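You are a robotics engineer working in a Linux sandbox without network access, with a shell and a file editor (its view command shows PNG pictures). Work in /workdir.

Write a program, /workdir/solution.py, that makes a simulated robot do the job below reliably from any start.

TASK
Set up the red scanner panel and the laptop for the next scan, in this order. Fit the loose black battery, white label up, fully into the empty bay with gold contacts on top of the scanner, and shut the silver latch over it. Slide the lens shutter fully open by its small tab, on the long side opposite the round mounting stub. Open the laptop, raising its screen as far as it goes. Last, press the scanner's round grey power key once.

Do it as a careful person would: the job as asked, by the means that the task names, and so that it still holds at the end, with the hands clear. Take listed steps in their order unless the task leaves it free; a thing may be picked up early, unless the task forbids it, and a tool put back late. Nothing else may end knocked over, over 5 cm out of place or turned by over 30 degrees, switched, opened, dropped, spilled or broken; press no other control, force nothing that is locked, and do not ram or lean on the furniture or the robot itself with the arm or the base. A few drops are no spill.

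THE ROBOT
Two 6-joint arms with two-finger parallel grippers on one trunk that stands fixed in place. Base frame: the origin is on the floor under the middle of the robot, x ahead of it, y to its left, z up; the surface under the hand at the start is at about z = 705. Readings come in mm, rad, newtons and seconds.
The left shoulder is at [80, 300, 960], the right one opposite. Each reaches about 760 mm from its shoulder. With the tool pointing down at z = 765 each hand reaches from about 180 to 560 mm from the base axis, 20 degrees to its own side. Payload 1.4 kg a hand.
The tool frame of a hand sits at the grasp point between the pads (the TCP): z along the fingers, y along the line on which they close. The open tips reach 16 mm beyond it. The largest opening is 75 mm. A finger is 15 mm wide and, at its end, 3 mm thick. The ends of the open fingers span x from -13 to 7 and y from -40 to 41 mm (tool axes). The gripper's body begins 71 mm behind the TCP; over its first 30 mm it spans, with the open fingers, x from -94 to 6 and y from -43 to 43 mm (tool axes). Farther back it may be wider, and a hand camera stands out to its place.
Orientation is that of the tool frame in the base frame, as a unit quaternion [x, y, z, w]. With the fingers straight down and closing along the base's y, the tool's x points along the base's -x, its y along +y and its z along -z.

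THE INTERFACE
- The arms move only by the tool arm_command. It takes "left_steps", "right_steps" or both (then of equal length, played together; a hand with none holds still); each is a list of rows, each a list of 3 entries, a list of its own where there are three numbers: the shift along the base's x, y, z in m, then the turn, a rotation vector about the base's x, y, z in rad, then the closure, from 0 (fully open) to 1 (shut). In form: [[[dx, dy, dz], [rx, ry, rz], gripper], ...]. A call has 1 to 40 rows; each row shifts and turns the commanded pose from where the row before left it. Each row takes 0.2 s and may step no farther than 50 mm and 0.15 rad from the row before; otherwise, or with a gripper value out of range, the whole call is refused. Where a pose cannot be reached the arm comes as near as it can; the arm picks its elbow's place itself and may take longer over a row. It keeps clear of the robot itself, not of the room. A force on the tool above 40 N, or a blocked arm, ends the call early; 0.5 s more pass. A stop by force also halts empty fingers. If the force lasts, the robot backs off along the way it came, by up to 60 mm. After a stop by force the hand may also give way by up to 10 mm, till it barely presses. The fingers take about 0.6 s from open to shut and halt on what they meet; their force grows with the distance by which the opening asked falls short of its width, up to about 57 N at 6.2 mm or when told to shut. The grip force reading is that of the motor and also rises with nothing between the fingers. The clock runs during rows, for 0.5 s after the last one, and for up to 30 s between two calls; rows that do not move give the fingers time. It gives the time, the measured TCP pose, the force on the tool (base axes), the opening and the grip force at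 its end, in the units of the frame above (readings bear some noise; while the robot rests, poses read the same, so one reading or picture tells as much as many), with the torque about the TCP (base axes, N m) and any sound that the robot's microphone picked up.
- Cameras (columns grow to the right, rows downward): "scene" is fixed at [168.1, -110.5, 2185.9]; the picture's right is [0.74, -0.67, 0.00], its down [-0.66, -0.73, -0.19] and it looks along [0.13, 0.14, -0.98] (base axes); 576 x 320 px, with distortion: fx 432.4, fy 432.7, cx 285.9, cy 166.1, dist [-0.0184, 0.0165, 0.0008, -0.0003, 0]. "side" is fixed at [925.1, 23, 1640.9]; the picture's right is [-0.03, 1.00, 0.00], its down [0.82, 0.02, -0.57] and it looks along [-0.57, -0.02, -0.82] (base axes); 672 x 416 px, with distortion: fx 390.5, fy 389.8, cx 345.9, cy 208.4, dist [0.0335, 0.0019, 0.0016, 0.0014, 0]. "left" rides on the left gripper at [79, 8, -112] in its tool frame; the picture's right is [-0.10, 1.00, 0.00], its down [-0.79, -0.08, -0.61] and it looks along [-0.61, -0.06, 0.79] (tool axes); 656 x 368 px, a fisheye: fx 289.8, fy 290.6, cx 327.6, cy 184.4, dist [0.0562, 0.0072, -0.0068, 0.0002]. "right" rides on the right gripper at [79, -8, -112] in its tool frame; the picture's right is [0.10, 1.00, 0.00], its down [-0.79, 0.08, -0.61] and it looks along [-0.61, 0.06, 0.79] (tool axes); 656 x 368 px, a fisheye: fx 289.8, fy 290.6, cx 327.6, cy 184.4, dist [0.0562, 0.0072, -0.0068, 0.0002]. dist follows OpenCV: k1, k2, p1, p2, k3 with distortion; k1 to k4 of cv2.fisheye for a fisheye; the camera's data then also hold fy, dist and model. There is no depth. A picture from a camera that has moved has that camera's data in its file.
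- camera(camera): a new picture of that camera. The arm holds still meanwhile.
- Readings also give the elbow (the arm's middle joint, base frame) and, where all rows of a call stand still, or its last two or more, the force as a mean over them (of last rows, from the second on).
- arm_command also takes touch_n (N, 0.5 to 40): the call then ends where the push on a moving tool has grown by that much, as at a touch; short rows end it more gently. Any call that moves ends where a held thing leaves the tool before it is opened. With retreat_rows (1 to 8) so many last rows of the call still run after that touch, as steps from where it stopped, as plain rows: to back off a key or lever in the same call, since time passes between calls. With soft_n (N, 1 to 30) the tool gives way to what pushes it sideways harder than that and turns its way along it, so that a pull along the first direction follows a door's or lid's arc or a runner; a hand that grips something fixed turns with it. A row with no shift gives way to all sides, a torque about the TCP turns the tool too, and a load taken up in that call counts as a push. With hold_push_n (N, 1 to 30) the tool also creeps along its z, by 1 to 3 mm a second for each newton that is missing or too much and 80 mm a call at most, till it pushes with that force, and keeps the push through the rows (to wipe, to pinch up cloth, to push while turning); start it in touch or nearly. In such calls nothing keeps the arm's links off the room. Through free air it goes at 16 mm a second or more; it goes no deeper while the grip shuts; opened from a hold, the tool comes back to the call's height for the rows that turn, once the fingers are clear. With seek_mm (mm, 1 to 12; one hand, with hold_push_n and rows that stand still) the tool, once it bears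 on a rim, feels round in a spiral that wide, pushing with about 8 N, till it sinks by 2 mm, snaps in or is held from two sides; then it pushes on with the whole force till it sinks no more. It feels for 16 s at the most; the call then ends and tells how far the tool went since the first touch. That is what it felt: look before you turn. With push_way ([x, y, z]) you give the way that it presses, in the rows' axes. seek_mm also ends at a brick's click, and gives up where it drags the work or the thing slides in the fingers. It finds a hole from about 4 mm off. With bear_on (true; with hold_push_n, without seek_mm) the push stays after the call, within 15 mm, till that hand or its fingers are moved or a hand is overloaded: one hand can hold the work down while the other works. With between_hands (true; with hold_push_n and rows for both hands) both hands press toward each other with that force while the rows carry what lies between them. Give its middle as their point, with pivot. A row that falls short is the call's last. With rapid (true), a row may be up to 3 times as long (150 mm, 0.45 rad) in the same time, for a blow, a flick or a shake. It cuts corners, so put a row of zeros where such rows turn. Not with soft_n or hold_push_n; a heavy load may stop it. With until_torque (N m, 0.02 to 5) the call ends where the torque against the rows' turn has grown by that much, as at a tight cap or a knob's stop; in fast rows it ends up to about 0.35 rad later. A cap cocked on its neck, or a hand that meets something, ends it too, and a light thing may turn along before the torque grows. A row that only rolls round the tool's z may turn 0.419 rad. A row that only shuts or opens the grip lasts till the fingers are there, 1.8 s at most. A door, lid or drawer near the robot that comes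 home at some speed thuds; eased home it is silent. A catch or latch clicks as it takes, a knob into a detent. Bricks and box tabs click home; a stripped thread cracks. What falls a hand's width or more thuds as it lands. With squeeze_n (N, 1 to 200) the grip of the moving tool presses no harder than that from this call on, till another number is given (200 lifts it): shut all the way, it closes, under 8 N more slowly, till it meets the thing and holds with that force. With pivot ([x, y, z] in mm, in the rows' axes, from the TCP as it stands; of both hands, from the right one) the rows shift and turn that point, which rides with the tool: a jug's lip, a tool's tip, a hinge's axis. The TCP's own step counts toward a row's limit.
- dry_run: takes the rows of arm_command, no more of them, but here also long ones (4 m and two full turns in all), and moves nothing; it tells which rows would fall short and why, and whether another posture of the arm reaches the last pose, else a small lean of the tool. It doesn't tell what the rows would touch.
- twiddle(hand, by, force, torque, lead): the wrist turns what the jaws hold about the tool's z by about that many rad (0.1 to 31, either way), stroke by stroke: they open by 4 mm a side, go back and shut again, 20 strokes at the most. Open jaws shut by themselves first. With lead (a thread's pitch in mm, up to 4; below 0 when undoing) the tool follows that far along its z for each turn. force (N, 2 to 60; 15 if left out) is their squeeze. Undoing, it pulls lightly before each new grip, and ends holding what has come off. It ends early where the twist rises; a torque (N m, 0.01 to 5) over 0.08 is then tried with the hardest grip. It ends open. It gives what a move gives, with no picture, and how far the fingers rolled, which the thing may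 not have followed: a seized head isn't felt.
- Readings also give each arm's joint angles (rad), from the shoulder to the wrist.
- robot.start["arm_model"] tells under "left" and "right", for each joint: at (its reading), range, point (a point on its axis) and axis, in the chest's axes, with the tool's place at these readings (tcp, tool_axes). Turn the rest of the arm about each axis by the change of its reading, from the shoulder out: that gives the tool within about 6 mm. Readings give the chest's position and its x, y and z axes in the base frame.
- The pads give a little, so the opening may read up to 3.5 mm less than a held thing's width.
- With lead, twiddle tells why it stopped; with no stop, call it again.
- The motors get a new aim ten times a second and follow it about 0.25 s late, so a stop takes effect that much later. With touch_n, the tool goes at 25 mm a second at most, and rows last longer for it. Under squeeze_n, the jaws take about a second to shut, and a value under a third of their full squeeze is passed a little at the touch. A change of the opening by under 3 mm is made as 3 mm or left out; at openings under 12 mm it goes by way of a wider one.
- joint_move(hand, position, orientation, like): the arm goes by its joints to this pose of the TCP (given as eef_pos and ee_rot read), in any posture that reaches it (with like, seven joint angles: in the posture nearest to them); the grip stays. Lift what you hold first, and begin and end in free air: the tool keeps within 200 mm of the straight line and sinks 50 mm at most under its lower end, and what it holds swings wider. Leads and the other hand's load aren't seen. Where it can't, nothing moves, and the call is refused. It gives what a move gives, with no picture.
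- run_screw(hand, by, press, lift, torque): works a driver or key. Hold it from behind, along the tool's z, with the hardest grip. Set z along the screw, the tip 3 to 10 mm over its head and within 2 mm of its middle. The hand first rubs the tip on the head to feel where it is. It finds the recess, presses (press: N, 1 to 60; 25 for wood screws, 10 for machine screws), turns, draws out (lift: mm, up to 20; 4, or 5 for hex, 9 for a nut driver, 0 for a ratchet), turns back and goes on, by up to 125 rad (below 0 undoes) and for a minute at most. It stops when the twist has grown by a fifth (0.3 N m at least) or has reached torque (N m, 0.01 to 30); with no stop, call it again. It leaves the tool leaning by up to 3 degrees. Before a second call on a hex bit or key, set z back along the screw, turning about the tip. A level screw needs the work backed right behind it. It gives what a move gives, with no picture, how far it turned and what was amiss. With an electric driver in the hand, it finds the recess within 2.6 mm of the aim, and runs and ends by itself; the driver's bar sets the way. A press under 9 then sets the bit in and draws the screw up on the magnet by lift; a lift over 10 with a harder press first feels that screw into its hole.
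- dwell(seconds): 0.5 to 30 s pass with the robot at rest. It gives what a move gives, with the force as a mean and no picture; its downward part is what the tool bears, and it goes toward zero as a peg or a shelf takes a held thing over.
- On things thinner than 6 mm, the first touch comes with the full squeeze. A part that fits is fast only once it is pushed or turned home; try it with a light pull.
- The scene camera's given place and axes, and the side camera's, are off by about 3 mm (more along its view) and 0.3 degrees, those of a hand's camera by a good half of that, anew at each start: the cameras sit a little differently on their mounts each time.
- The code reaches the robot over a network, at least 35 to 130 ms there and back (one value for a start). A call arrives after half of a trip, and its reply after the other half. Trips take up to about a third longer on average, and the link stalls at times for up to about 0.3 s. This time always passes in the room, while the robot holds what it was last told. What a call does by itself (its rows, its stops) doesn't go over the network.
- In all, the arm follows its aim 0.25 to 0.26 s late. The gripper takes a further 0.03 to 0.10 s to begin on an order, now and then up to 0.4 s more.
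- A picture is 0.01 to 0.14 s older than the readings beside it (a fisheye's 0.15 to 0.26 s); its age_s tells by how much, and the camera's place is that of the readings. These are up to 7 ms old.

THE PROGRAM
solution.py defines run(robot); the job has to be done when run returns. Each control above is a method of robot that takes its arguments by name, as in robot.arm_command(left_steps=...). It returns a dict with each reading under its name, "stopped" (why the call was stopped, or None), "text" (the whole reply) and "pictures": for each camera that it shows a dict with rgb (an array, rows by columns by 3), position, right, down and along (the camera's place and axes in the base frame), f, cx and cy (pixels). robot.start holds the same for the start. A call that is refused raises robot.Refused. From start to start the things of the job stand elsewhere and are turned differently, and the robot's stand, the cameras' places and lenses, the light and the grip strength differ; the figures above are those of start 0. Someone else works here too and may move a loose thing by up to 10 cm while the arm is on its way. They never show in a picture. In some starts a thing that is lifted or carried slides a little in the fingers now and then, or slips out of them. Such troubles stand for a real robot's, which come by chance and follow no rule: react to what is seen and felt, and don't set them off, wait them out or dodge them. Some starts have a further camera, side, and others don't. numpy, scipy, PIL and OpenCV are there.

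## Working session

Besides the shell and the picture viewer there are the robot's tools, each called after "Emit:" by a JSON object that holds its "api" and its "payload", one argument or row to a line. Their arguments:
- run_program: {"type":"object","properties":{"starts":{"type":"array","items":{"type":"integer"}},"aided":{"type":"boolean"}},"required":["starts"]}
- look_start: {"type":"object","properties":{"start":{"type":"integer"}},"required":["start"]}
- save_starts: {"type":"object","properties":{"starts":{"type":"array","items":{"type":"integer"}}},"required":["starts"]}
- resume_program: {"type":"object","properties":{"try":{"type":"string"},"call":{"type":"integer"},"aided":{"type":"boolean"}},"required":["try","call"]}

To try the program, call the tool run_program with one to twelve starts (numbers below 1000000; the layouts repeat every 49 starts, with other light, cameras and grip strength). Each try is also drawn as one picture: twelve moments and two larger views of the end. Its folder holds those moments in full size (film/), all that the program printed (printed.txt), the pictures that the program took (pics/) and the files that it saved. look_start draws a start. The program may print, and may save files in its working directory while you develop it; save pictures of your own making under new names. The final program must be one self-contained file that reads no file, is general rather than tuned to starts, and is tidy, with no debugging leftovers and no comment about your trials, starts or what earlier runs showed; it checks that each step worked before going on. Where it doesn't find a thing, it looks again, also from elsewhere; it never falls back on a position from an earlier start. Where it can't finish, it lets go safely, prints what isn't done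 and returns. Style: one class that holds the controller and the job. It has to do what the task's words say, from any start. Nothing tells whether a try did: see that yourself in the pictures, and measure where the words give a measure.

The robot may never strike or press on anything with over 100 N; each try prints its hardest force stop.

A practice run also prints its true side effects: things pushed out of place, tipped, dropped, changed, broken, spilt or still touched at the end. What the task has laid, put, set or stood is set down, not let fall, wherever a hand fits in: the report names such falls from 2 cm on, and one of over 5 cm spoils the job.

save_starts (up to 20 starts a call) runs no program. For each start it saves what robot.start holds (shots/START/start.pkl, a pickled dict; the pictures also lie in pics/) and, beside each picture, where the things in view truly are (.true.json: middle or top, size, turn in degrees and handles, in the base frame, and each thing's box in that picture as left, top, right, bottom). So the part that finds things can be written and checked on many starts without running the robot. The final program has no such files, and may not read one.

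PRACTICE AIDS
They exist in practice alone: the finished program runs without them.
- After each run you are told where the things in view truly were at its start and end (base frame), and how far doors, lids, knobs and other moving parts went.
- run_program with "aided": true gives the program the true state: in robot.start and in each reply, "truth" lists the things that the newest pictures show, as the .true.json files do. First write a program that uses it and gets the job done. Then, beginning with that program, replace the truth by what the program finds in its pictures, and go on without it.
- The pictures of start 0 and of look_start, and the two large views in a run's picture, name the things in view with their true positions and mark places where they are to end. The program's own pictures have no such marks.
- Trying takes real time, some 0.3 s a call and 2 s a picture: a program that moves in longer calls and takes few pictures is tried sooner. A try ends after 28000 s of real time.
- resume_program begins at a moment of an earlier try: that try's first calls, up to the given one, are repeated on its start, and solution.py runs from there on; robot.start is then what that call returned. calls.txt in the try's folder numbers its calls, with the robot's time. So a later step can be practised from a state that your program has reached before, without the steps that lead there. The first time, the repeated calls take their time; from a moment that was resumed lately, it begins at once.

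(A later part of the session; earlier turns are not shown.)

```bash
cd /workdir; cat src/10_geometry.py src/20_vision.py
```

```text
"""Sets up the scanner panel and the laptop: battery, latch, shutter, lid, power key.

Lengths are in mm, angles in rad, poses are 4 x 4 frames in the robot's base frame. One
Kalman filter holds the places of the things and the errors of the arms and cameras; each
picture corrects it by a fit of the things' edges. Moves are chosen from many candidates
by reach and clearance, and each step is checked in a picture before the next begins.
"""
from contextlib import contextmanager

import cv2
import numpy as np
from scipy.interpolate import interp1d
from scipy.sparse.csgraph import dijkstra
from scipy.spatial.transform import Rotation

DEG = np.pi / 180
TABLE = 705.0
SIDE = {'left': 1, 'right': -1}
OTHER = {'left': 'right', 'right': 'left'}


# ------------------------------------------------------------------------------ frames

def shift(x=0.0, y=0.0, z=0.0):
    """Frames moved by x, y and z, which may be arrays."""
    frames = np.zeros(np.broadcast(x, y, z).shape + (4, 4)) + np.eye(4)
    frames[..., 0, 3], frames[..., 1, 3], frames[..., 2, 3] = x, y, z
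    return frames


def at(points):
    """Frames moved to the points."""
    return shift(*np.moveaxis(np.asarray(points, float), -1, 0))


def turn(axis, angle):
    """Frames turned about the axis 'x', 'y' or 'z'."""
    a, b = {'x': (1, 2), 'y': (2, 0), 'z': (0, 1)}[axis]
    frames = np.zeros(np.shape(angle) + (4, 4)) + np.eye(4)
    frames[..., a, a] = frames[..., b, b] = np.cos(angle)
    frames[..., b, a] = np.sin(angle)
    frames[..., a, b] = -np.sin(angle)
    return frames


def twist(six):
    """Frames from a shift and three angles."""
    six = np.asarray(six, float)
    return at(six[..., :3]) @ turn('z', six[..., 5]) @ turn('y', six[..., 4]) @ turn('x', six[..., 3])


def inverse(frames):
    return np.linalg.inv(frames)


def carry(frames, points):
    """Points of a frame, seen from outside it."""
    points = np.asarray(points, float)
    if points.ndim == 1:
        return frames[..., :3, :3] @ points + frames[..., :3, 3]
    return points @ np.swapaxes(frames[..., :3, :3], -1, -2) + frames[..., None, :3, 3]


def rotation_between(start, end):
    """The rotation vector, in base axes, that turns one frame into another."""
    return Rotation.from_matrix(end[:3, :3] @ start[:3, :3].T).as_rotvec()


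def heading(frame):
    return np.arctan2(frame[..., 1, 0], frame[..., 0, 0])


def wrap(angle):
    return (angle + np.pi) % (2 * np.pi) - np.pi


def norm(vectors):
    return np.linalg.norm(vectors, axis=-1)


def unit(vectors):
    return vectors / (norm(vectors)[..., None] + 1e-12)


def box_distance(points, low, high):
    beyond = np.maximum(np.maximum(low - points, points - high), 0)
    return np.sqrt(np.einsum('...i,...i', beyond, beyond))


def box_rim(low, high):
    """Points round the upper rim of a box."""
    share = np.linspace(0, 1, int(max(np.subtract(high, low)) / 25) + 3)
    x, y = np.concatenate([grid(share, (0, 1)), grid((0, 1), share)], 1)
    return low + np.column_stack([x, y, np.full(len(x), 0.95)]) * np.subtract(high, low)


def grid(*axes):
    """All combinations of the axes' values, one flat array for each axis."""
    return [a.ravel() for a in np.meshgrid(*axes, indexing='ij')]


# --------------------------------------------------------------------------------- arm

LOWER = np.array([-2.583, -1.536, 0.035, -1.536, 0.035, -2.059])
UPPER = np.array([3.019, 2.059, 3.054, 1.536, 3.107, 2.059])
UPPER_ARM, FOREARM, WRIST, ELBOW_BEND = 264.0, 252.2, 73.8, 0.2403
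PARK = np.array([-0.75, -0.55, 2.0, 0.92, np.pi / 2, 0.0])
SLACK = np.array([0.2, 0.7, 0.28, 0.3, 0.3, 0.27]) * DEG    # how far friction holds a joint behind its aim
STIFFNESS = np.array([80, 80, 80, 10, 10, 10]) * 1000.0       # N mm per rad
MOST_GIVE = 90.0    # an arm that is held farther behind its aim counts as blocked
JOINT_LEVER = np.array([450, 450, 350, 200, 200, 100])
TOOL = shift(44.0, 0.0, 166.3)
DOWN = turn('y', np.pi)
TIP = shift(0.0, 0.0, 16.0)
OPEN = 75.0
CAMERA = shift(79, 0, -112) @ turn('y', -0.657) @ turn('z', np.pi / 2)
# A finger's outline: height along the tool, its back edge and its thickness.
FINGER = np.array([[16, -5, 3], [6, -13, 3.5], [-12, -28, 6.5], [-31, -47, 13.5],
                   [-46, -67, 21], [-55, -93, 23], [-72, -93, 24]])


def arm_frames(hand, q):
    """The frames of shoulder, elbow, wrist, hand and tool at the joint angles q."""
    s, q = SIDE[hand], np.moveaxis(np.asarray(q, float), -1, 0)
    shoulder = shift(60, 300 * s, 960) @ turn('z', -s * q[0]) @ shift(20) @ turn('y', q[1])
    elbow = shoulder @ shift(z=UPPER_ARM) @ turn('y', q[2] - ELBOW_BEND)
    wrist = elbow @ shift(z=FOREARM) @ turn('y', q[3] + ELBOW_BEND)
    palm = wrist @ shift(z=WRIST) @ turn('x', -s * (q[4] - np.pi / 2)) @ turn('z', -s * q[5])
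    return shoulder, elbow, wrist, palm, palm @ TOOL


def forward(hand, q):
    return arm_frames(hand, q)[-1]


def backward(hand, poses):
    """The joint angles for tool poses; NaN where the arm is too short."""
    s = SIDE[hand]
    palm = shift(-60, -300 * s, -960) @ poses @ inverse(TOOL)
    swing = np.arctan2(palm[..., 1, 3], palm[..., 0, 3])
    palm = turn('z', -swing) @ palm
    pitch = np.arctan2(palm[..., 0, 2], palm[..., 2, 2]) % (2 * np.pi)
    yaw = np.arcsin(np.clip(-palm[..., 1, 2], -1, 1))
    rest = turn('x', -yaw) @ turn('y', -pitch) @ palm
    roll = np.arctan2(rest[..., 1, 0], rest[..., 0, 0])
    out = palm[..., 0, 3] - 20 - WRIST * np.sin(pitch)
    up = palm[..., 2, 3] - WRIST * np.cos(pitch)
    cosine = (out ** 2 + up ** 2 - UPPER_ARM ** 2 - FOREARM ** 2) / (2 * UPPER_ARM * FOREARM)
    bend = np.arccos(np.where(np.abs(cosine) < 1.05, np.clip(cosine, -1, 1), np.nan))
    lift = np.arctan2(out, up) - np.arctan2(FOREARM * np.sin(bend), UPPER_ARM + FOREARM * np.cos(bend))
    return np.stack([-s * swing, lift, bend + ELBOW_BEND, pitch - lift - bend - ELBOW_BEND,
                     np.pi / 2 - s * yaw, -s * roll], -1)


def tip_slopes(hand, q):
    """How far the fingertips move for each joint's turn, in mm per rad."""
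    tips = carry(forward(hand, q[..., None, :] + 1e-4 * np.eye(7, 6)), TIP[:3, 3])
    return (tips[..., :6, :] - tips[..., 6:, :]) / 1e-4


def softness(hand, q, ways):
    """How far the fingertips give under a force in the ways, in mm per N."""
    return (tip_slopes(hand, q) @ ways[..., None])[..., 0] ** 2 @ (1 / STIFFNESS)


def finger_balls(width):
    """Balls (x, y, z, radius) in the tool frame that fill both fingers, those of the tips first."""
    balls = []
    for z in (14.5, 9, 2, -6, -14, -24, -36, -50, -62):
        back, thick = (np.interp(-z, -FINGER[:, 0], FINGER[:, k]) for k in (1, 2))
        r = thick / 2
        for x in np.linspace(6.5 - r, back + r, 3 if z > 0 else 5):
            balls += [[x, side * (width / 2 + r), z, r] for side in (1, -1)]
    return np.array(balls)


TIP_BALLS = finger_balls(0)[:18]
# The gripper's body, its motor and, last, the camera on its stalk.
HAND_BALLS = np.array([[x, y, -86, 15] for x in (-79, -56, -32, -9) for y in (-28, 0, 28)]
                      + [[-44, 0, -122, 36], [-44, 0, -166, 38], [20, 0, -132, 12], [50, 0, -128, 12],
                         [86, 0, -120, 22]], float)


# Balls (x, y, z, radius) in the upper arm, the cranked forearm and the wrist, whose motor stands out.
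LINK_BALLS = [np.array(balls, float) for balls in (
    [[0, 0, 90, 38], [0, 0, 150, 38], [0, 0, 210, 42], [0, 0, 264, 50]],
    [[-60, 0, 20, 38], [-44, 0, 80, 36], [-30, 0, 135, 36], [-15, 0, 195, 36], [0, 0, 252, 40]],
    [[0, 0, 37, 34], [-52, 0, 68, 37], [-78, 0, 68, 38]])]
LINK_RADII = np.vstack(LINK_BALLS)[:, 3]


def link_centres(frames):
    return np.concatenate([carry(frame, balls[:, :3]) for frame, balls in zip(frames, LINK_BALLS)], -2)


def leaning(leans, spin_step=15):
    """Tool orientations that lean from straight down by the given degrees."""
    rows = [(lean, way, spin) for lean in leans for way in range(0, 360, 20 if lean else 360)
            for spin in range(0, 360, spin_step)]
    lean, way, spin = np.array(rows).T * DEG
    return turn('z', way) @ turn('y', -lean) @ turn('z', spin) @ DOWN


def angle_between(a, b):
    return np.arccos(np.clip((unit(a) * unit(b)).sum(-1), -1, 1))


def tip_lead(turns, ways):
    """How far the shut fingers reach beyond the middle of their tips, by orientation and way."""
    return (carry(turns, TIP_BALLS[:, :3] - TIP[:3, 3]) @ np.transpose(ways) + TIP_BALLS[:, 3:]).max(-2)


def touching(points, ways, turns):
    """Poses of the shut hand, by orientation and point, whose tips bear on each point in its way."""
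    return at(points - tip_lead(turns, ways)[..., None] * ways) @ turns[:, None] @ inverse(TIP)


def pinching(frame, pitches, depth):
    """Tool poses that close along the frame's y from above, with the tips depth below its origin."""
    flip, pitch = grid((0, np.pi), np.array(pitches) * DEG)
    height = 16 * np.cos(pitch) + np.where(pitch > 0, 6.5, -5) * np.sin(pitch) - depth
    return frame @ shift(z=height) @ turn('z', flip) @ turn('y', -pitch) @ DOWN


# ------------------------------------------------------------------------------ things

# Each part is a box (part, frame that it rides on, low corner, high corner).
PARTS = [
    ('table', 'room', (-2000, -2000, 0), (2000, 2000, TABLE)),
    ('trunk', 'room', (-78, -430, 800), (163, 430, 862)),
    ('trunk', 'room', (-70, -30, 862), (-10, 30, 1400)),
    ('trunk', 'room', (20, 260, 862), (110, 340, 990)),
    ('trunk', 'room', (20, -340, 862), (110, -260, 990)),
    ('scanner', 'scanner', (-22, -160, 0), (123, 160, 71)),
    ('strip', 'scanner', (-68, -157, 0), (-22, 157, 69)),
    ('rim', 'scanner', (-68, 58, 60), (-22, 150, 75.5)),
    ('stub', 'scanner', (-121, -28, 7), (-68, 28, 63)),
    ('post', 'scanner', (-49, 48, 69), (-40, 57, 106)),
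    ('bar', 'latch', (-6, -5.5, 99.5), (54, 5.5, 103.5)),
    ('fin', 'latch', (24, -3, 103), (54, 3, 117)),
    ('tab', 'shutter', (123, 7, 22), (140, 15, 52)),
    ('battery', 'battery', (-19, -42, 0), (19, 42, 30)),
    ('base', 'laptop', (-204, -284, 0), (204, 6, 35)),
    ('plug', 'laptop', (-275, -220, 0), (-204, -185, 35)),
    ('lid', 'lid', (-204, -270, -3.5), (204, -7, 8.5)),
]
BAY = shift(-44.6, 104.3, 69.0)
LATCH_PIVOT = shift(-44.6, 52.6)
POWER_KEY = np.array([-39.6, -122.0, 71.0])
DISPLAY = np.column_stack(grid(np.linspace(-54, -32, 6), np.linspace(-42, 32, 12), [71]))
LATCH_SHUT = 90 * DEG
SHUTTER_TRAVEL = 34.0
HINGE = shift(z=40.0)
RED_TOP = 71.0
LID_STOP = 130 * DEG
LOOKOUTS = np.array([[x, y, TABLE + 30] for x in (300, 540) for y in (0, 280, -280)])
RIDERS = {'scanner': ('scanner', 'latch', 'shutter'), 'laptop': ('laptop', 'lid'), 'battery': ('battery',)}
# The middle of a thing's friction on the table, how widely that friction is spread, and its force.
FOOTING = {'scanner': (shift(25, 0), 122, 15), 'laptop': (shift(0, -130), 180, 21)}


def battery_grasps():
    """Tool poses in the battery's frame, with the fingertips clear of the bay's rim, and how awkward each is."""
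    poses = np.concatenate([pinching(shift(0, along, 30) @ turn('z', np.pi / 2), range(-30, 41, 10), 18)
                            for along in (-20, -10, 0, 10, 20)])
    pitch = np.arcsin(-poses[:, 2, 0])
    return poses, 8 * np.abs(pitch + 10 * DEG) + 25 * np.maximum(pitch - 25 * DEG, 0) + 0.25 * np.abs(poses[:, 1, 3])


GRASPS, GRASP_COST = battery_grasps()


def lid_moment(angle):
    """What it takes to raise the lid against its friction and its weight, in N mm."""
    return np.maximum(1400 + 1250 * np.cos(angle), 900)


def lid_ways(angles):
    """The ways to push the lid: square to it, but flatter while it is low, as the arms are soft upward."""
    return turn('x', -np.maximum(angles, 0.7 * angles + 27 * DEG))[:, :3, 2]


def slid(name, point, direction, steps):
    """A thing's poses, seen from the first, as the point is slid 10 mm at a time, and the force that this takes."""
    centre, radius, friction = FOOTING[name]
    way = turn('z', direction)[:3, 0]
    lever = np.cross(point - centre[:3, 3], way)[2] / radius
    advance = 10 / (1 + lever ** 2)
    half = turn('z', advance * lever / radius / 2)
    step = centre @ half @ at(advance * way) @ half @ inverse(centre)
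    return np.array([np.linalg.matrix_power(step, k) for k in range(steps + 1)]), friction / np.hypot(1, lever)


def overhang(start, ends):
    """How much farther out to the side the scanner comes, where the table may end."""
    corners = np.column_stack(grid((-68, 123), (-160, 160), [0]))
    return np.maximum(np.abs(carry(ends, corners)[..., 1]).max(-1) - np.abs(carry(start, corners)[:, 1]).max(), 0)


def displacement(name, start, ends):
    """How far a thing is out of place, as a share of 50 mm or of 30 degrees."""
    change = inverse(start @ FOOTING[name][0]) @ ends @ FOOTING[name][0]
    return ((norm(change[..., :2, 3]) / 50) ** 4 + (heading(change) / (30 * DEG)) ** 4) ** 0.25


# ------------------------------------------------------------------------ how they look

RED, GREEN, LIGHT, DARK, GOLD, PALE = range(6)
UP, EAST, NORTH = np.eye(3)[[2, 0, 1]]
EDGE = np.dtype([('point', float, 3), ('along', float, 3), ('out', float, 3), ('face', float, 3),
                 ('colour', int), ('from', int), ('frame', 'U8')])


def line(frame, start, end, out, colour, count, face=UP, seen_from=0):
    """Points on an edge of a coloured face; seen_from limits them to a view from outside (1) or inside (-1)."""
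    start, end = np.array(start, float), np.array(end, float)
    return [(start + (k + 0.5) / count * (end - start), unit(end - start), out, face, colour, seen_from, frame)
            for k in range(count)]


def ring(frame, centre, radius, colour, count):
    """Points on the rim of a coloured disc."""
    outs = turn('z', np.arange(count) * 2 * np.pi / count)[:, :3, 0]
    return [(centre + radius * out, np.cross(UP, out), out, UP, colour, 0, frame) for out in outs]


def patch(frame, xs, ys, z, colour, counts, face=UP):
    """Points on the rim of a coloured rectangle."""
    points = []
    for k, sign in enumerate((-1, 1)):
        inset = 0.06 * (xs[1] - xs[0]), 0.06 * (ys[1] - ys[0])
        points += line(frame, (xs[0] + inset[0], ys[k], z), (xs[1] - inset[0], ys[k], z),
                       sign * NORTH, colour, counts[0], face)
        points += line(frame, (xs[k], ys[0] + inset[1], z), (xs[k], ys[1] - inset[1], z),
                       sign * EAST, colour, counts[1], face)
    return points


def outline(frame, low, high, colour, spacing):
    """Points on all edges of a box, each to be seen only where it bounds the box's silhouette."""
    points, corners, axes = [], np.array([low, high], float), np.eye(3)
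    for face, out, a, b in zip(*grid(range(3), range(3), (0, 1), (0, 1))):
        if face != out:
            along = 3 - face - out
            ends = corners.copy()
            ends[:, face], ends[:, out] = corners[a, face], corners[b, out]
            ends[:, along] += 0.05 * (high[along] - low[along]) * np.array([1, -1])
            points += line(frame, *ends, (2 * b - 1) * axes[out], colour,
                           int((high[along] - low[along]) / spacing), (2 * a - 1) * axes[face], -1)
    return points


def scanner_edges():
    points = line('scanner', (-22.1, -150, 69.8), (-22.1, 45, 69.8), -EAST, RED, 20)
    points += line('scanner', (-21.8, 66, 75.8), (-21.8, 147, 75.8), -EAST, RED, 12, seen_from=1)
    points += line('scanner', (-21.8, 66, 70.0), (-21.8, 147, 70.0), -EAST, RED, 12, seen_from=-1)
    points += line('scanner', (117.5, -150, 71.2), (117.5, 150, 71.2), EAST, RED, 28, seen_from=-1)
    points += line('scanner', (-68, -150, 69), (-68, -35, 69), -EAST, DARK, 8, seen_from=-1)
    points += line('scanner', (-68, 66, 75.5), (-68, 147, 75.5), -EAST, DARK, 8, seen_from=-1)
    for side in (-1, 1):
        points += line('scanner', (-12, 160 * side, 71.2), (110, 160 * side, 71.2), side * NORTH, RED, 14,
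                       seen_from=-1)
        for x in (-11.4, 108.5):
            points += ring('scanner', np.array([x, 147.7 * side, 71.5]), 2.3, PALE, 4)
    points += ring('scanner', POWER_KEY, 8.9, LIGHT, 10) + ring('scanner', POWER_KEY + 40 * NORTH, 8.9, GREEN, 10)
    for k in range(-2, 3):
        x = -45.6 + 5.2 * k
        for side in (-1, 1):
            y = 137.5 + 5.2 * side
            points += line('scanner', (x - 1, y, 70.3), (x + 1, y, 70.3), side * NORTH, GOLD, 1)
    for side in (-1, 1):
        x = -45.6 + 11.8 * side
        points += line('scanner', (x, 133, 70.3), (x, 142, 70.3), side * EAST, GOLD, 3)
    return points


EDGES = {name: np.array(points, EDGE) for name, points in {
    'scanner': scanner_edges(),
    'battery': patch('battery', (-12.3, 12.3), (-33, 33), 30, LIGHT, (6, 12)),
    'laptop': [edge for edge in outline('laptop', (-204, -284, 2), (204, 6, 34), DARK, 14) if edge[0][1] < -30],
    'screen': patch('lid', (-192, 192), (-250, -33), -3.5, LIGHT, (20, 12), -UP),
    'latch': patch('latch', (-6, 54), (-5.5, 5.5), 103, LIGHT, (24, 0)),
    'shutter': patch('shutter', (124, 140), (7.5, 14.5), 52, LIGHT, (10, 0)),
}.items()}


def spots(xs, ys, z, value, frame=np.eye(4)):
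    """Marks (x, y, z, value) that tell where a thing has much (1) or little (0) of a colour."""
    points = carry(frame, np.column_stack(grid(xs, ys, [z])))
    return np.column_stack([points, np.full(len(points), value)])


def laptop_marks(angle):
    lid, across = HINGE @ turn('x', -angle * (angle < 60 * DEG)), np.linspace(-188, 188, 8)
    marks = np.vstack([spots(across, np.linspace(-255, -20, 6), 8, 0, lid), spots(across, [-268], 35, 0),
                       spots([-226, 226], np.linspace(-255, -20, 6), 8, 1, lid),
                       spots(across, [28], 35, 1), spots(across, [-318, -345], 20, 1),
                       spots([-226, 226], [-275, -300], 35, 1)])
    marks[:, 2] = np.round(marks[:, 2] / 25) * 25
    return {LIGHT: marks}


SCANNER_MARKS = {
    RED: np.vstack([spots([-12, 28, 68, 107], np.linspace(-150, 150, 8), 70, 1),
                    spots([-34, 132], np.linspace(-150, 150, 8), 70, 0),
                    spots([-12, 28, 68, 107], [-178, 178], 70, 0)]),
    LIGHT: np.vstack([spots([-32, -58], [-145, -105, -65, 75, 95, 115], 70, 0),
                      spots([-100, 160], [-145, -105, -65, 75, 110, 145], 70, 1)])}
BATTERY_MARKS = {
    LIGHT: np.vstack([spots([-8, 0, 8], np.linspace(-28, 28, 7), 30, 1),
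                      spots([-16.5, 16.5], np.linspace(-30, 30, 7), 30, 0),
                      spots([-14, -7, 0, 7, 14], [-38.5, 38.5], 30, 0)])}


def project(view, points):
    """The pixels of points given in the camera's frame."""
    x, y, z = np.moveaxis(points, -1, 0)
    k = view['dist']
    if view['model'] == 'fisheye':
        radius = np.hypot(x, y) + 1e-9
        angle = np.arctan2(radius, z)
        square = np.minimum(angle ** 2, 2.5)
        scale = angle * (1 + square * (k[0] + square * (k[1] + square * (k[2] + square * k[3])))) / radius
        u, v = x * scale, y * scale
    else:
        a, b = x / np.maximum(z, 1), y / np.maximum(z, 1)
        square = np.minimum(a * a + b * b, 2)
        scale = 1 + square * (k[0] + square * (k[1] + square * k[4]))
        u = a * scale + 2 * k[2] * a * b + k[3] * (square + 2 * a * a)
        v = b * scale + k[2] * (square + 2 * b * b) + 2 * k[3] * a * b
    return np.stack([view['f'] * u + view['cx'], view['fy'] * v + view['cy']], -1)


def sample(image, pixels):
    """An image's values at the pixels, 0 outside it."""
    flat = np.clip(pixels.reshape(-1, 2), -1e4, 1e4).astype(np.float32)
    padded = np.vstack([flat, np.zeros((1024 - len(flat) % 1024, 2), np.float32)]).reshape(-1, 1024, 2)
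    return cv2.remap(image, padded, None, cv2.INTER_LINEAR).ravel()[:len(flat)].reshape(pixels.shape[:-1])


def colour_planes(rgb):
    """The planes RED to PALE of a picture, freed of its exposure and colour cast."""
    image = cv2.GaussianBlur(rgb.astype(np.float32), (0, 0), 0.7)
    light = image.mean(2)
    bright = image[light >= np.percentile(light, 60)]
    cast = np.median(bright / bright.mean(1, keepdims=True), 0)
    red, green, blue = np.moveaxis(image / np.clip(cast, 0.8, 1.2) / np.percentile(light, 90), -1, 0)
    light = (red + green + blue) / 3
    return [np.float32(plane) for plane in (red - green, green - red, light, -light, red - blue, green - red)]


def find_edges(view, colours, pixels, normals, reach):
    """How far along its normal the best fall of each colour lies, and its contrast (0 if there is none)."""
    steps = np.arange(-np.ceil(reach.max()) - 1.5, np.ceil(reach.max()) + 1.6, 0.5)
    middle = pixels[:, None] + normals[:, None] * steps[:, None]
    lanes = middle[:, :, None] + (normals[:, ::-1] * [1, -1])[:, None, None] * np.array([-1, 0, 1])[:, None]
    profile = np.zeros(middle.shape[:2], np.float32)
    for colour in set(colours):
        profile[colours == colour] = sample(view['planes'][colour], lanes[colours == colour]).mean(2)
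    light, free = sample(view['planes'][LIGHT], middle), sample(view['free'], middle) > 0.5
    fall, steps = profile[:, :-4] - profile[:, 4:], steps[2:-2]
    contrast = fall / (light[:, :-4] + light[:, 4:] + 0.2)
    peak = (fall[:, 1:-1] >= fall[:, :-2]) & (fall[:, 1:-1] > fall[:, 2:]) & free[:, 3:-3]
    nearness = 1 - 0.6 * (steps[1:-1] / reach[:, None]) ** 2
    worth = peak * np.sqrt(np.maximum(fall * contrast, 0))[:, 1:-1] * (fall[:, 1:-1] > 0) * nearness * (nearness > 0.39)
    rows, best = np.arange(len(pixels)), worth.argmax(1) + 1
    before, top, after = (fall[rows, best + k] for k in (-1, 0, 1))
    offset = steps[best] + 0.25 * (before - after) / np.minimum(before - 2 * top + after, -1e-6)
    found = worth.max(1) > 0
    return offset * found, contrast[rows, best] * found


def box_crossed(origin, points, low, high):
    """Whether the straight way from origin to each point goes right through the box."""
    way = points - origin
    way = np.where(np.abs(way) < 1e-9, 1e-9, way)
    a, b = (np.add(low, 1.5) - origin) / way, (np.subtract(high, 1.5) - origin) / way
    enter, leave = np.minimum(a, b).max(-1), np.maximum(a, b).min(-1)
    return (enter < leave) & (enter > 0) & (leave < 1)


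# What the filter holds, and how uncertain each value is at first.
UNKNOWNS = {'scanner': [0] * 6, 'laptop': [0] * 6, 'battery': [0] * 6, 'latch': [0], 'shutter': [0], 'lid': [0],
            'scene mount': [3, 3, 5] + [0.005] * 3, 'side mount': [3, 3, 5] + [0.005] * 3}
NUDGED = [1.5, 1.5, 1, 0.012, 0.012, 0.01]    # how far a push may have shifted or tipped the scanner
PLAY = np.array([0.003, 0.003, 0.004, 0.008, 0.008, 0.008])
for _hand in SIDE:
    UNKNOWNS.update({_hand: [0.035] * 6, _hand + ' play': list(PLAY), _hand + ' mount': [1.5] * 3 + [0.003] * 3})
_ENDS = np.cumsum([len(spread) for spread in UNKNOWNS.values()])
SLOT = {name: slice(end - len(UNKNOWNS[name]), end) for name, end in zip(UNKNOWNS, _ENDS)}
```

```bash
cd /workdir; cat src/30_filter.py src/50_find.py
```

```text
class ScanSetup:
    """The controller of both arms and the job that it does."""

    def __init__(self, robot):
        self.robot = robot
        self.heard = ''
        self.take_readings(robot.start)
        self.fixed_cameras = [name for name in ('scene', 'side') if name in robot.start['pictures']]
        self.state = np.zeros(_ENDS[-1])
        self.spread = np.diag(np.concatenate(list(UNKNOWNS.values())) ** 2)
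        self.state[SLOT['lid']] = 30 * DEG
        self.anchor = {}
        self.home = {}
        self.useless = []
        self.grasp_cost = GRASP_COST.copy()
        self.holder = 'room'
        self.battery_known = self.key_touched = False
        self.calibrated = set()
        self.lens = {}
        self.aim = {hand: self.read_joints(hand) for hand in SIDE}
        self.trail = {hand: np.zeros(6) for hand in SIDE}
        self.closure = {hand: 0.0 for hand in SIDE}
        self.last_seen = dict(self.aim)
        self.random = np.random.default_rng(0)

    # ------------------------------------------------------------------ what is known

    def read_joints(self, hand):
        return self.read[hand]

    def take_readings(self, readings):
        """Keeps a reply, and the joint angles that agree best with both its angles and its tool poses."""
        self.readings, self.read = readings, {}
        for hand in SIDE:
            q = np.delete(np.array(readings[hand + '_joint angles'], float), 2)
            slopes, error = tip_slopes(hand, q), readings[hand + '_eef_pos'] - forward(hand, q)[:3, 3]
            self.read[hand] = q + slopes @ np.linalg.solve(slopes.T @ slopes + 300 ** 2 * np.eye(3), error)
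        self.heard += str(readings.get('heard') or '')

    def arm_error(self, hand, state=None):
        state = self.state if state is None else state
        return state[..., SLOT[hand]] + state[..., SLOT[hand + ' play']]

    def joints(self, hand):
        """The joint angles as they truly are."""
        return self.read_joints(hand) + self.arm_error(hand)

    def tool(self, hand):
        return forward(hand, self.joints(hand))

    def width(self, hand):
        return self.readings[hand + '_width']

    def value(self, name):
        return self.state[SLOT[name]][0]

    def frames(self, state=None):
        """The frames of the hands and of all things found so far."""
        state = self.state if state is None else state
        frames = {hand: forward(hand, self.read_joints(hand) + self.arm_error(hand, state)) for hand in SIDE}
        frames['room'] = np.eye(4)
        for name in ('scanner', 'laptop', 'battery'):
            if name in self.anchor:
                parent = frames[self.holder if name == 'battery' else 'room']
                frames[name] = parent @ self.anchor[name] @ twist(state[..., SLOT[name]])
        latch, shutter, lid = (state[..., SLOT[name].start] for name in ('latch', 'shutter', 'lid'))
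        if 'scanner' in frames:
            frames['latch'] = frames['scanner'] @ LATCH_PIVOT @ turn('z', latch)
            frames['shutter'] = frames['scanner'] @ shift(y=shutter)
        if 'laptop' in frames:
            frames['lid'] = frames['laptop'] @ HINGE @ turn('x', -lid)
        return frames

    def frame(self, name):
        return self.frames()[name]

    def assume(self, name, value, spread):
        """Sets a part of the state anew, with the given uncertainty."""
        slot = SLOT[name]
        self.state[slot] = value
        self.spread[slot, :] = self.spread[:, slot] = 0
        self.spread[slot, slot] = np.diag(np.atleast_1d(spread) ** 2.0)

    def place(self, name, pose, spread, holder='room'):
        """Takes a thing to be at the pose; the battery may ride on a hand or on the scanner."""
        if name == 'battery':
            self.holder = holder
        self.anchor[name] = inverse(self.frame(holder)) @ pose
        self.assume(name, 0, spread)

    @contextmanager
    def supposing(self, name, pose):
        """Takes a thing to be at the pose for the time of a plan."""
        anchor = self.anchor[name]
        self.anchor[name] = pose @ inverse(twist(self.state[SLOT[name]]))
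        yield
        self.anchor[name] = anchor

    def riders(self, name):
        """The frames that move with a thing."""
        return RIDERS[name] + ('battery',) * (self.holder == name)

    def doubt(self, name, spread):
        """Makes a part of the state less certain."""
        self.spread[SLOT[name], SLOT[name]] += np.diag(np.atleast_1d(spread) ** 2.0)

    # ------------------------------------------------------------------------- seeing

    def look(self, camera):
        """Takes a picture and prepares it: its colour planes and where the robot does not hide it."""
        view = dict(self.robot.camera(camera=camera)['pictures'][camera], name=camera)
        given = at(view['position'])
        given[:3, :3] = Rotation.from_matrix(np.array([view['right'], view['down'], view['along']]).T).as_matrix()
        if camera not in self.lens:
            self.lens[camera] = inverse(forward(camera, self.read_joints(camera))) @ given if camera in SIDE else given
        for hand in SIDE:
            slot, moved = SLOT[hand + ' play'], np.abs(self.read_joints(hand) - self.last_seen[hand]).sum()
            kept = np.exp(-moved / 0.8 - 0.02)
            self.state[slot] *= kept
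            self.spread[slot, :] *= kept
            self.spread[:, slot] *= kept
            self.doubt(hand + ' play', PLAY * np.sqrt(1 - kept ** 2))
            self.last_seen[hand] = self.read_joints(hand)
        view['planes'] = colour_planes(view['rgb'])
        view['free'] = self.free_pixels(view)
        return view

    def camera_frame(self, view, state=None, frames=None):
        state = self.state if state is None else state
        parent = (frames or self.frames(state))[view['name'] if view['name'] in SIDE else 'room']
        return parent @ self.lens[view['name']] @ twist(state[..., SLOT[view['name'] + ' mount']])

    def free_pixels(self, view):
        """1 where the picture is not covered by the robot's arms or by the lens's dark corners."""
        hidden = np.zeros(view['rgb'].shape[:2], np.uint8)
        to_camera = inverse(self.camera_frame(view))
        for hand in SIDE:
            frames = arm_frames(hand, self.joints(hand))
            if hand == view['name']:
                half = self.width(hand) / 2
                blocks = [[[x, side * (half + y), z] for z, back, thick in pair for x in (7, back) for y in (0, thick)]
                          for pair in zip(FINGER, FINGER[1:]) for side in (1, -1)]
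                blocks += [np.column_stack(grid((7, -60), (y, y + 8), (-63, -110))) for y in range(-48, 48, 8)]
                for block in blocks:
                    corners = project(view, carry(to_camera @ frames[-1], block))
                    cv2.fillConvexPoly(hidden, cv2.convexHull(np.int32(np.round(corners))), 1)
            else:
                balls = np.vstack([finger_balls(self.width(hand)), HAND_BALLS])
                balls[:, :3] = carry(frames[-1], balls[:, :3])
                balls = np.vstack([balls, np.column_stack([link_centres(frames), LINK_RADII])])
                centres = carry(to_camera, balls[:, :3])
                for pixel, centre, radius in zip(project(view, centres), centres, balls[:, 3] + 10):
                    if centre[2] > radius:
                        cv2.circle(hidden, np.int32(np.round(pixel)).tolist(),
                                   int(view['f'] * radius / norm(centre)), 1, -1)
        rows, columns = np.indices(hidden.shape)
        if view['model'] == 'fisheye':
            hidden[np.hypot(columns - view['cx'], rows - view['cy']) > 1.125 * view['f']] = 1
        hidden[[0, -1]] = hidden[:, [0, -1]] = 1
        size = 11 if view['name'] in SIDE else 5
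        return np.float32(1 - cv2.dilate(hidden, np.ones((size, size), np.uint8)))

    def in_sight(self, eye, points, frames, ignore=()):
        """Whether no known thing stands between the eye and each point."""
        clear = np.ones(np.broadcast(eye, points).shape[:-1], bool)
        for part, name, low, high in PARTS:
            if name in frames and name not in ignore:
                inside = inverse(frames[name])
                clear &= ~box_crossed(carry(inside, eye), carry(inside, points), low, high)
        return clear

    def edge_pixels(self, view, edges, state, offset=0):
        frames = self.frames(state)
        to_camera = inverse(self.camera_frame(view, state, frames))
        points, local = edges['point'] + offset, np.zeros(state.shape[:-1] + (len(edges), 3))
        for name in set(edges['frame']):
            mine = edges['frame'] == name
            local[..., mine, :] = carry(to_camera @ frames[name], points[mine])
        return project(view, local)

    def visible_edges(self, view, edges, state):
        """Those of the edges that the picture should show, their pixels, normals and pixels per mm."""
        frames = self.frames(state)
        eye = self.camera_frame(view, state, frames)[:3, 3]
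        points, towards = np.zeros((2, len(edges), 3))
        for name in set(edges['frame']):
            mine = edges['frame'] == name
            points[mine] = carry(frames[name], edges['point'][mine])
            towards[mine] = carry(inverse(frames[name]), eye) - edges['point'][mine]
        pixels = self.edge_pixels(view, edges, state)
        along = unit(self.edge_pixels(view, edges, state, 0.3 * edges['along']) - pixels)
        normals = along[:, ::-1] * [1, -1]
        bounding = edges['from'] < 0
        outside = self.edge_pixels(view, edges, state, 0.3 * (edges['out'] + edges['face'] * bounding[:, None]))
        outward = ((outside - pixels) * normals).sum(1)
        seen = (((unit(towards) * edges['face']).sum(1) > 0.06 * ~bounding) & (sample(view['free'], pixels) > 0.9)
                & ((towards * edges['out']).sum(1) * edges['from'] >= 0) & self.in_sight(eye, points, frames))
        return edges[seen], pixels[seen], (normals * np.sign(outward)[:, None])[seen], view['f'] / norm(towards[seen])

    def match(self, view, *names):
        """Fits the state to the named edges in a picture: (share of them found, their number, state, spread)."""
        model = np.concatenate([EDGES[name] for name in names])
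        values, axes = np.linalg.eigh(self.spread)
        root = (axes * np.sqrt(np.maximum(values, 0)))[:, values > 1e-14]
        step, size = np.zeros(root.shape[1]), root.shape[1]
        for widest in (40, 24, 12, 6, 3.5, 2.5, 2.5):
            state = self.state + root @ step
            edges, pixels, normals, scale = self.visible_edges(view, model, state)
            if len(edges) < 8:
                return 0.0, 0, self.state, self.spread
            moved = self.edge_pixels(view, edges, state + 1e-3 * root.T)
            slope = ((moved - pixels) * normals).sum(2).T / 1e-3
            reach = np.minimum(widest, 3 * norm(slope) + 2.5)
            offset, contrast = find_edges(view, edges['colour'], pixels, normals, reach)
            found, wanted, miss = contrast > 0.035, offset + slope @ step, offset
            for _ in range(6):
                weight = found / (0.8 + 0.6 * scale) ** 2 / (1 + (miss / np.maximum(reach / 4, 0.8)) ** 2)
                stiffness = np.eye(size) + slope.T @ (slope * weight[:, None])
                step = np.linalg.solve(stiffness, slope.T @ (weight * wanted))
                miss = wanted - slope @ step
        good = found & (np.abs(miss) < 1.2 + 0.3 * scale)
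        share = good.mean() if step @ step < 60 else 0.0
        return share, int(good.sum()), self.state + root @ step, root @ np.linalg.solve(stiffness, root.T)

    def correct(self, view, *names, share=0.6, least=14):
        """Corrects the state by the named edges if the picture shows them about where they are expected."""
        found, count, state, spread = self.match(view, *names)
        if found < share or count < least:
            return False
        self.state, self.spread = state, spread
        return True

    def scan(self, view, name, values, spread, *edges):
        """Tries the values for a moving part and keeps the one whose edges fit best; False if none fits."""
        before, fits = (self.state.copy(), self.spread.copy()), []
        for value in values:
            self.assume(name, value, spread)
            fits.append(self.match(view, *edges))
            self.state, self.spread = before[0].copy(), before[1].copy()
        share, count, state, spread = max(fits, key=lambda fit: fit[0] * fit[1])
        if share > 0.82 and count >= 30:
            self.state, self.spread = state, spread
        return share > 0.82 and count >= 30

    def measure(self, view, name, values):
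        """Sets a metal part, which may look light or dark, to the value at which its edges stand out most."""
        scores = []
        for value in values:
            self.assume(name, value, values[1] - values[0])
            _, pixels, normals, _ = self.visible_edges(view, EDGES[name], self.state)
            sides = pixels + normals * np.array([-1.3, 1.3])[:, None, None]
            light, red = (sample(view['planes'][colour], sides) for colour in (LIGHT, RED))
            contrast = np.hypot(np.diff(light, axis=0), np.diff(red, axis=0)) / (light.sum(0) + 0.2)
            scores.append(np.minimum(contrast, 0.25).sum() / (len(pixels) + 5))
        self.assume(name, values[np.argmax(scores)], values[1] - values[0])
        return self.value(name)

    def search(self, view, marks, centre, radius, step, yaws, floor, count):
        """The poses within radius of centre at which a thing's marks agree best with the picture, with their scores."""
        pad = int(max(norm(m[:, :2]).max() for m in marks.values()) / step) + 2
        size = 2 * int(radius / step) + 1
        axis = (np.arange(size + 2 * pad) - size // 2 - pad) * step
        xs, ys = np.meshgrid(centre[0] + axis, centre[1] + axis, indexing='ij')
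        camera = self.camera_frame(view)
        score = np.zeros((len(yaws), size, size), np.float32)
        for colour, points in marks.items():
            layers, blur = {}, 0.35 * step * view['f'] / norm(camera[:3, 3] - [*centre, floor])
            plane = cv2.GaussianBlur(view['planes'][colour], (0, 0), blur)
            for z in set(points[:, 2]):
                world = np.stack([xs, ys, np.full_like(xs, floor + z)], -1).reshape(-1, 3)
                pixels = project(view, carry(inverse(camera), world))
                free = (sample(view['free'], pixels) > 0.9) & self.in_sight(camera[:3, 3], world, {'room': np.eye(4)})
                seen = sample(plane, pixels) * free
                layers[z] = np.float32(np.stack([free, seen, seen ** 2]).reshape((3,) + xs.shape))
            for k, yaw in enumerate(yaws):
                sums = np.zeros((2, 3, size, size), np.float32)
                cells = np.int32(np.round(carry(turn('z', yaw), points[:, :3])[:, :2] / step)) + pad
                for (i, j), (z, much) in zip(cells, points[:, 2:]):
                    sums[int(much)] += layers[z][:, i:i + size, j:j + size]
                total = sums.sum(0)
                number = total[0] + 1e-3
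                means = sums[:, 1] / (sums[:, 0] + 1e-3)
                variance = np.maximum(total[2] / number - (total[1] / number) ** 2, 0)
                agreement = (means[1] - means[0]) * np.sqrt(sums[0, 0] * sums[1, 0] / (variance + 0.04 ** 2)) / number
                score[k] += agreement * np.minimum(number / (0.7 * len(points)), 1) / len(marks)
        best = []
        for _ in range(count):
            k, i, j = np.unravel_index(score.argmax(), score.shape)
            best.append((float(score[k, i, j]), shift(xs[i + pad, 0], ys[0, j + pad], floor) @ turn('z', yaws[k])))
            near = 6
            score[np.abs(wrap(yaws - yaws[k])) < 35 * DEG, max(i - near, 0):i + near, max(j - near, 0):j + near] = -1
        return best

    # ------------------------------------------------------------------ finding things

    def detect(self, view, name, centre=(650, 150), radius=560, floor=TABLE):
        """Searches a picture for a thing that stands on the floor height within radius of centre."""
        marks, step, yaws, spread, count, enough = {
            'scanner': (SCANNER_MARKS, 10, range(0, 360, 6), [8, 8, 1, 0, 0, 0.06], 4, 2.15),
            'laptop': (laptop_marks(self.value('lid')), 12, range(0, 360, 6), [15, 15, 1, 0, 0, 0.08], 1, 2.1),
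            'battery': (BATTERY_MARKS, 3.5, range(0, 180, 10), [3, 3, 0.5, 0.005, 0.005, 0.1], 4, 2.45)}[name]
        yaws = np.array(yaws) * DEG
        if name != 'battery' and name in self.anchor:
            yaws = yaws[np.abs(wrap(yaws - heading(self.frame(name)))) < 60 * DEG]
        before, results = (self.state.copy(), self.spread.copy(), dict(self.anchor), self.holder), []
        for score, pose in self.search(view, marks, centre, radius, step, yaws, floor, count):
            self.place(name, pose, spread)
            self.forget_camera_link(view, name)
            share, found, state, new_spread = self.match(view, name)
            if found >= 16 and score + 2 * share > enough:
                results.append((score + 2 * share, (state, new_spread, dict(self.anchor), self.holder)))
            self.state, self.spread = before[0].copy(), before[1].copy()
        self.state, self.spread, self.anchor, self.holder = max(results, key=lambda r: r[0])[1] if results else before
        return bool(results)

    def forget_camera_link(self, view, name):
        """A thing that a camera has just found shares that camera's error: move the two together."""
        slot = SLOT[name]
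        values, axes = np.linalg.eigh(self.spread)
        root = axes * np.sqrt(np.maximum(values, 0))
        camera, thing = self.camera_frame(view), self.frame(name)
        moved = inverse(thing) @ self.camera_frame(view, self.state + 1e-3 * root.T) @ inverse(camera) @ thing / 1e-3
        ray = carry(inverse(thing), camera[:3, 3])
        root[slot][:2] += (moved[:, :2, 3] - moved[:, 2:3, 3] * ray[:2] / ray[2]).T
        root[slot][5] += moved[:, 1, 0]
        self.spread = root @ root.T

    def inspect(self, points, towards=UP, distances=(230, 270), hands=SIDE, shun=None):
        """A picture of the points by a hand camera, taken from about the direction towards."""
        points = np.atleast_2d(points)
        middle, turns = points.mean(0), leaning((0, 20, 40, 60, 80), 30)
        poses = np.concatenate([at(middle) @ turns @ at(-carry(CAMERA, distance * unit(np.array([0, -0.3, 1]))))
                                for distance in distances])
        eyes = carry(poses, CAMERA[:3, 3])
        right, down, _ = np.moveaxis(unit(carry(inverse(poses @ CAMERA), points)), -1, 0)
        shown = ((np.abs(right) < 0.8) & (np.abs(down) < 0.52) & (down < np.maximum(np.abs(right) - 0.25, 0))
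                 & self.in_sight(eyes[:, None], points, self.frames()))
        cost = 25 * angle_between(eyes - middle, towards) + norm(eyes - middle) / 30 - 40 * shown.mean(1)
        if shun is not None:
            cost += 20 * np.exp(-norm(eyes - shun) / 60)
        best = (-np.inf, None, None)
        for hand in hands:
            way = np.nan_to_num(norm((backward(hand, poses) - self.joints(hand)) * JOINT_LEVER))
            score = self.rate(hand, poses[:, None], self.width(hand), margin=25) - cost - way / 80
            score += 6 * self.is_out(hand)
            if score.max() > best[0]:
                best = score.max(), hand, poses[score.argmax()]
        if best[1] is None:
            raise RuntimeError('no hand can get a view')
        self.travel(*best[1:])
        return self.look(best[1])

    def survey(self):
        """Takes the hands up and out of the way, and finds the scanner and the laptop."""
        for hand in filter(self.is_out, SIDE):
            self.move(hand, shift(z=max(995 - self.tool(hand)[2, 3], 5)) @ self.tool(hand), pace=40, still=0)
            self.play(hand, [PARK])
        for name in [name for name in ('scanner', 'laptop') if not self.see_fixed(name)]:
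            if not any(self.detect(self.inspect(point, distances=(400, 450)), name, point[:2], 400) for point in LOOKOUTS):
                raise RuntimeError(f'the {name} is not to be seen')
        return True

    def see_fixed(self, name):
        """Corrects the place of the scanner or the laptop by the fixed cameras, or else searches their pictures."""
        views = [self.look(camera) for camera in self.fixed_cameras]
        if name in self.anchor and sum(self.correct(view, name, share=0.72, least=18) for view in views):
            return True
        around = (self.frame(name)[:2, 3], 200) if name in self.anchor else ()
        return any(self.detect(view, name, *around) for view in views)

    def calibrate(self, hand):
        """Learns an arm's errors from a picture of the scanner before that arm first goes near anything."""
        eye = None
        for _ in range(3):
            if hand in self.calibrated:
                return
            view = self.inspect(carry(self.frame('scanner'), [20, 0, 75]), distances=(255, 295), hands=[hand], shun=eye)
            eye = self.camera_frame(view)[:3, 3]
            if self.see(view, 'scanner', least=45):
                self.calibrated.add(hand)
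        if hand not in self.calibrated:
            raise RuntimeError('the scanner is not where it was seen')

    def see(self, view, name, least=25):
        """Corrects the place of the scanner or the laptop by a picture; searches for it if it has been moved."""
        return (self.correct(view, name, share=0.68, least=least)
                or self.detect(view, name, self.frame(name)[:2, 3], 160))

    def check_scanner(self, hand):
        """Corrects the scanner's place by a hand that is about to touch it; ends the move if it is not there."""
        view = self.look(hand)
        if (not self.correct(view, 'scanner', share=0.62, least=18)
                and len(self.visible_edges(view, EDGES['scanner'], self.state)[0]) > 35):
            self.calibrated.discard(hand)
            raise RuntimeError('the scanner is not where it was seen')
        return view
```

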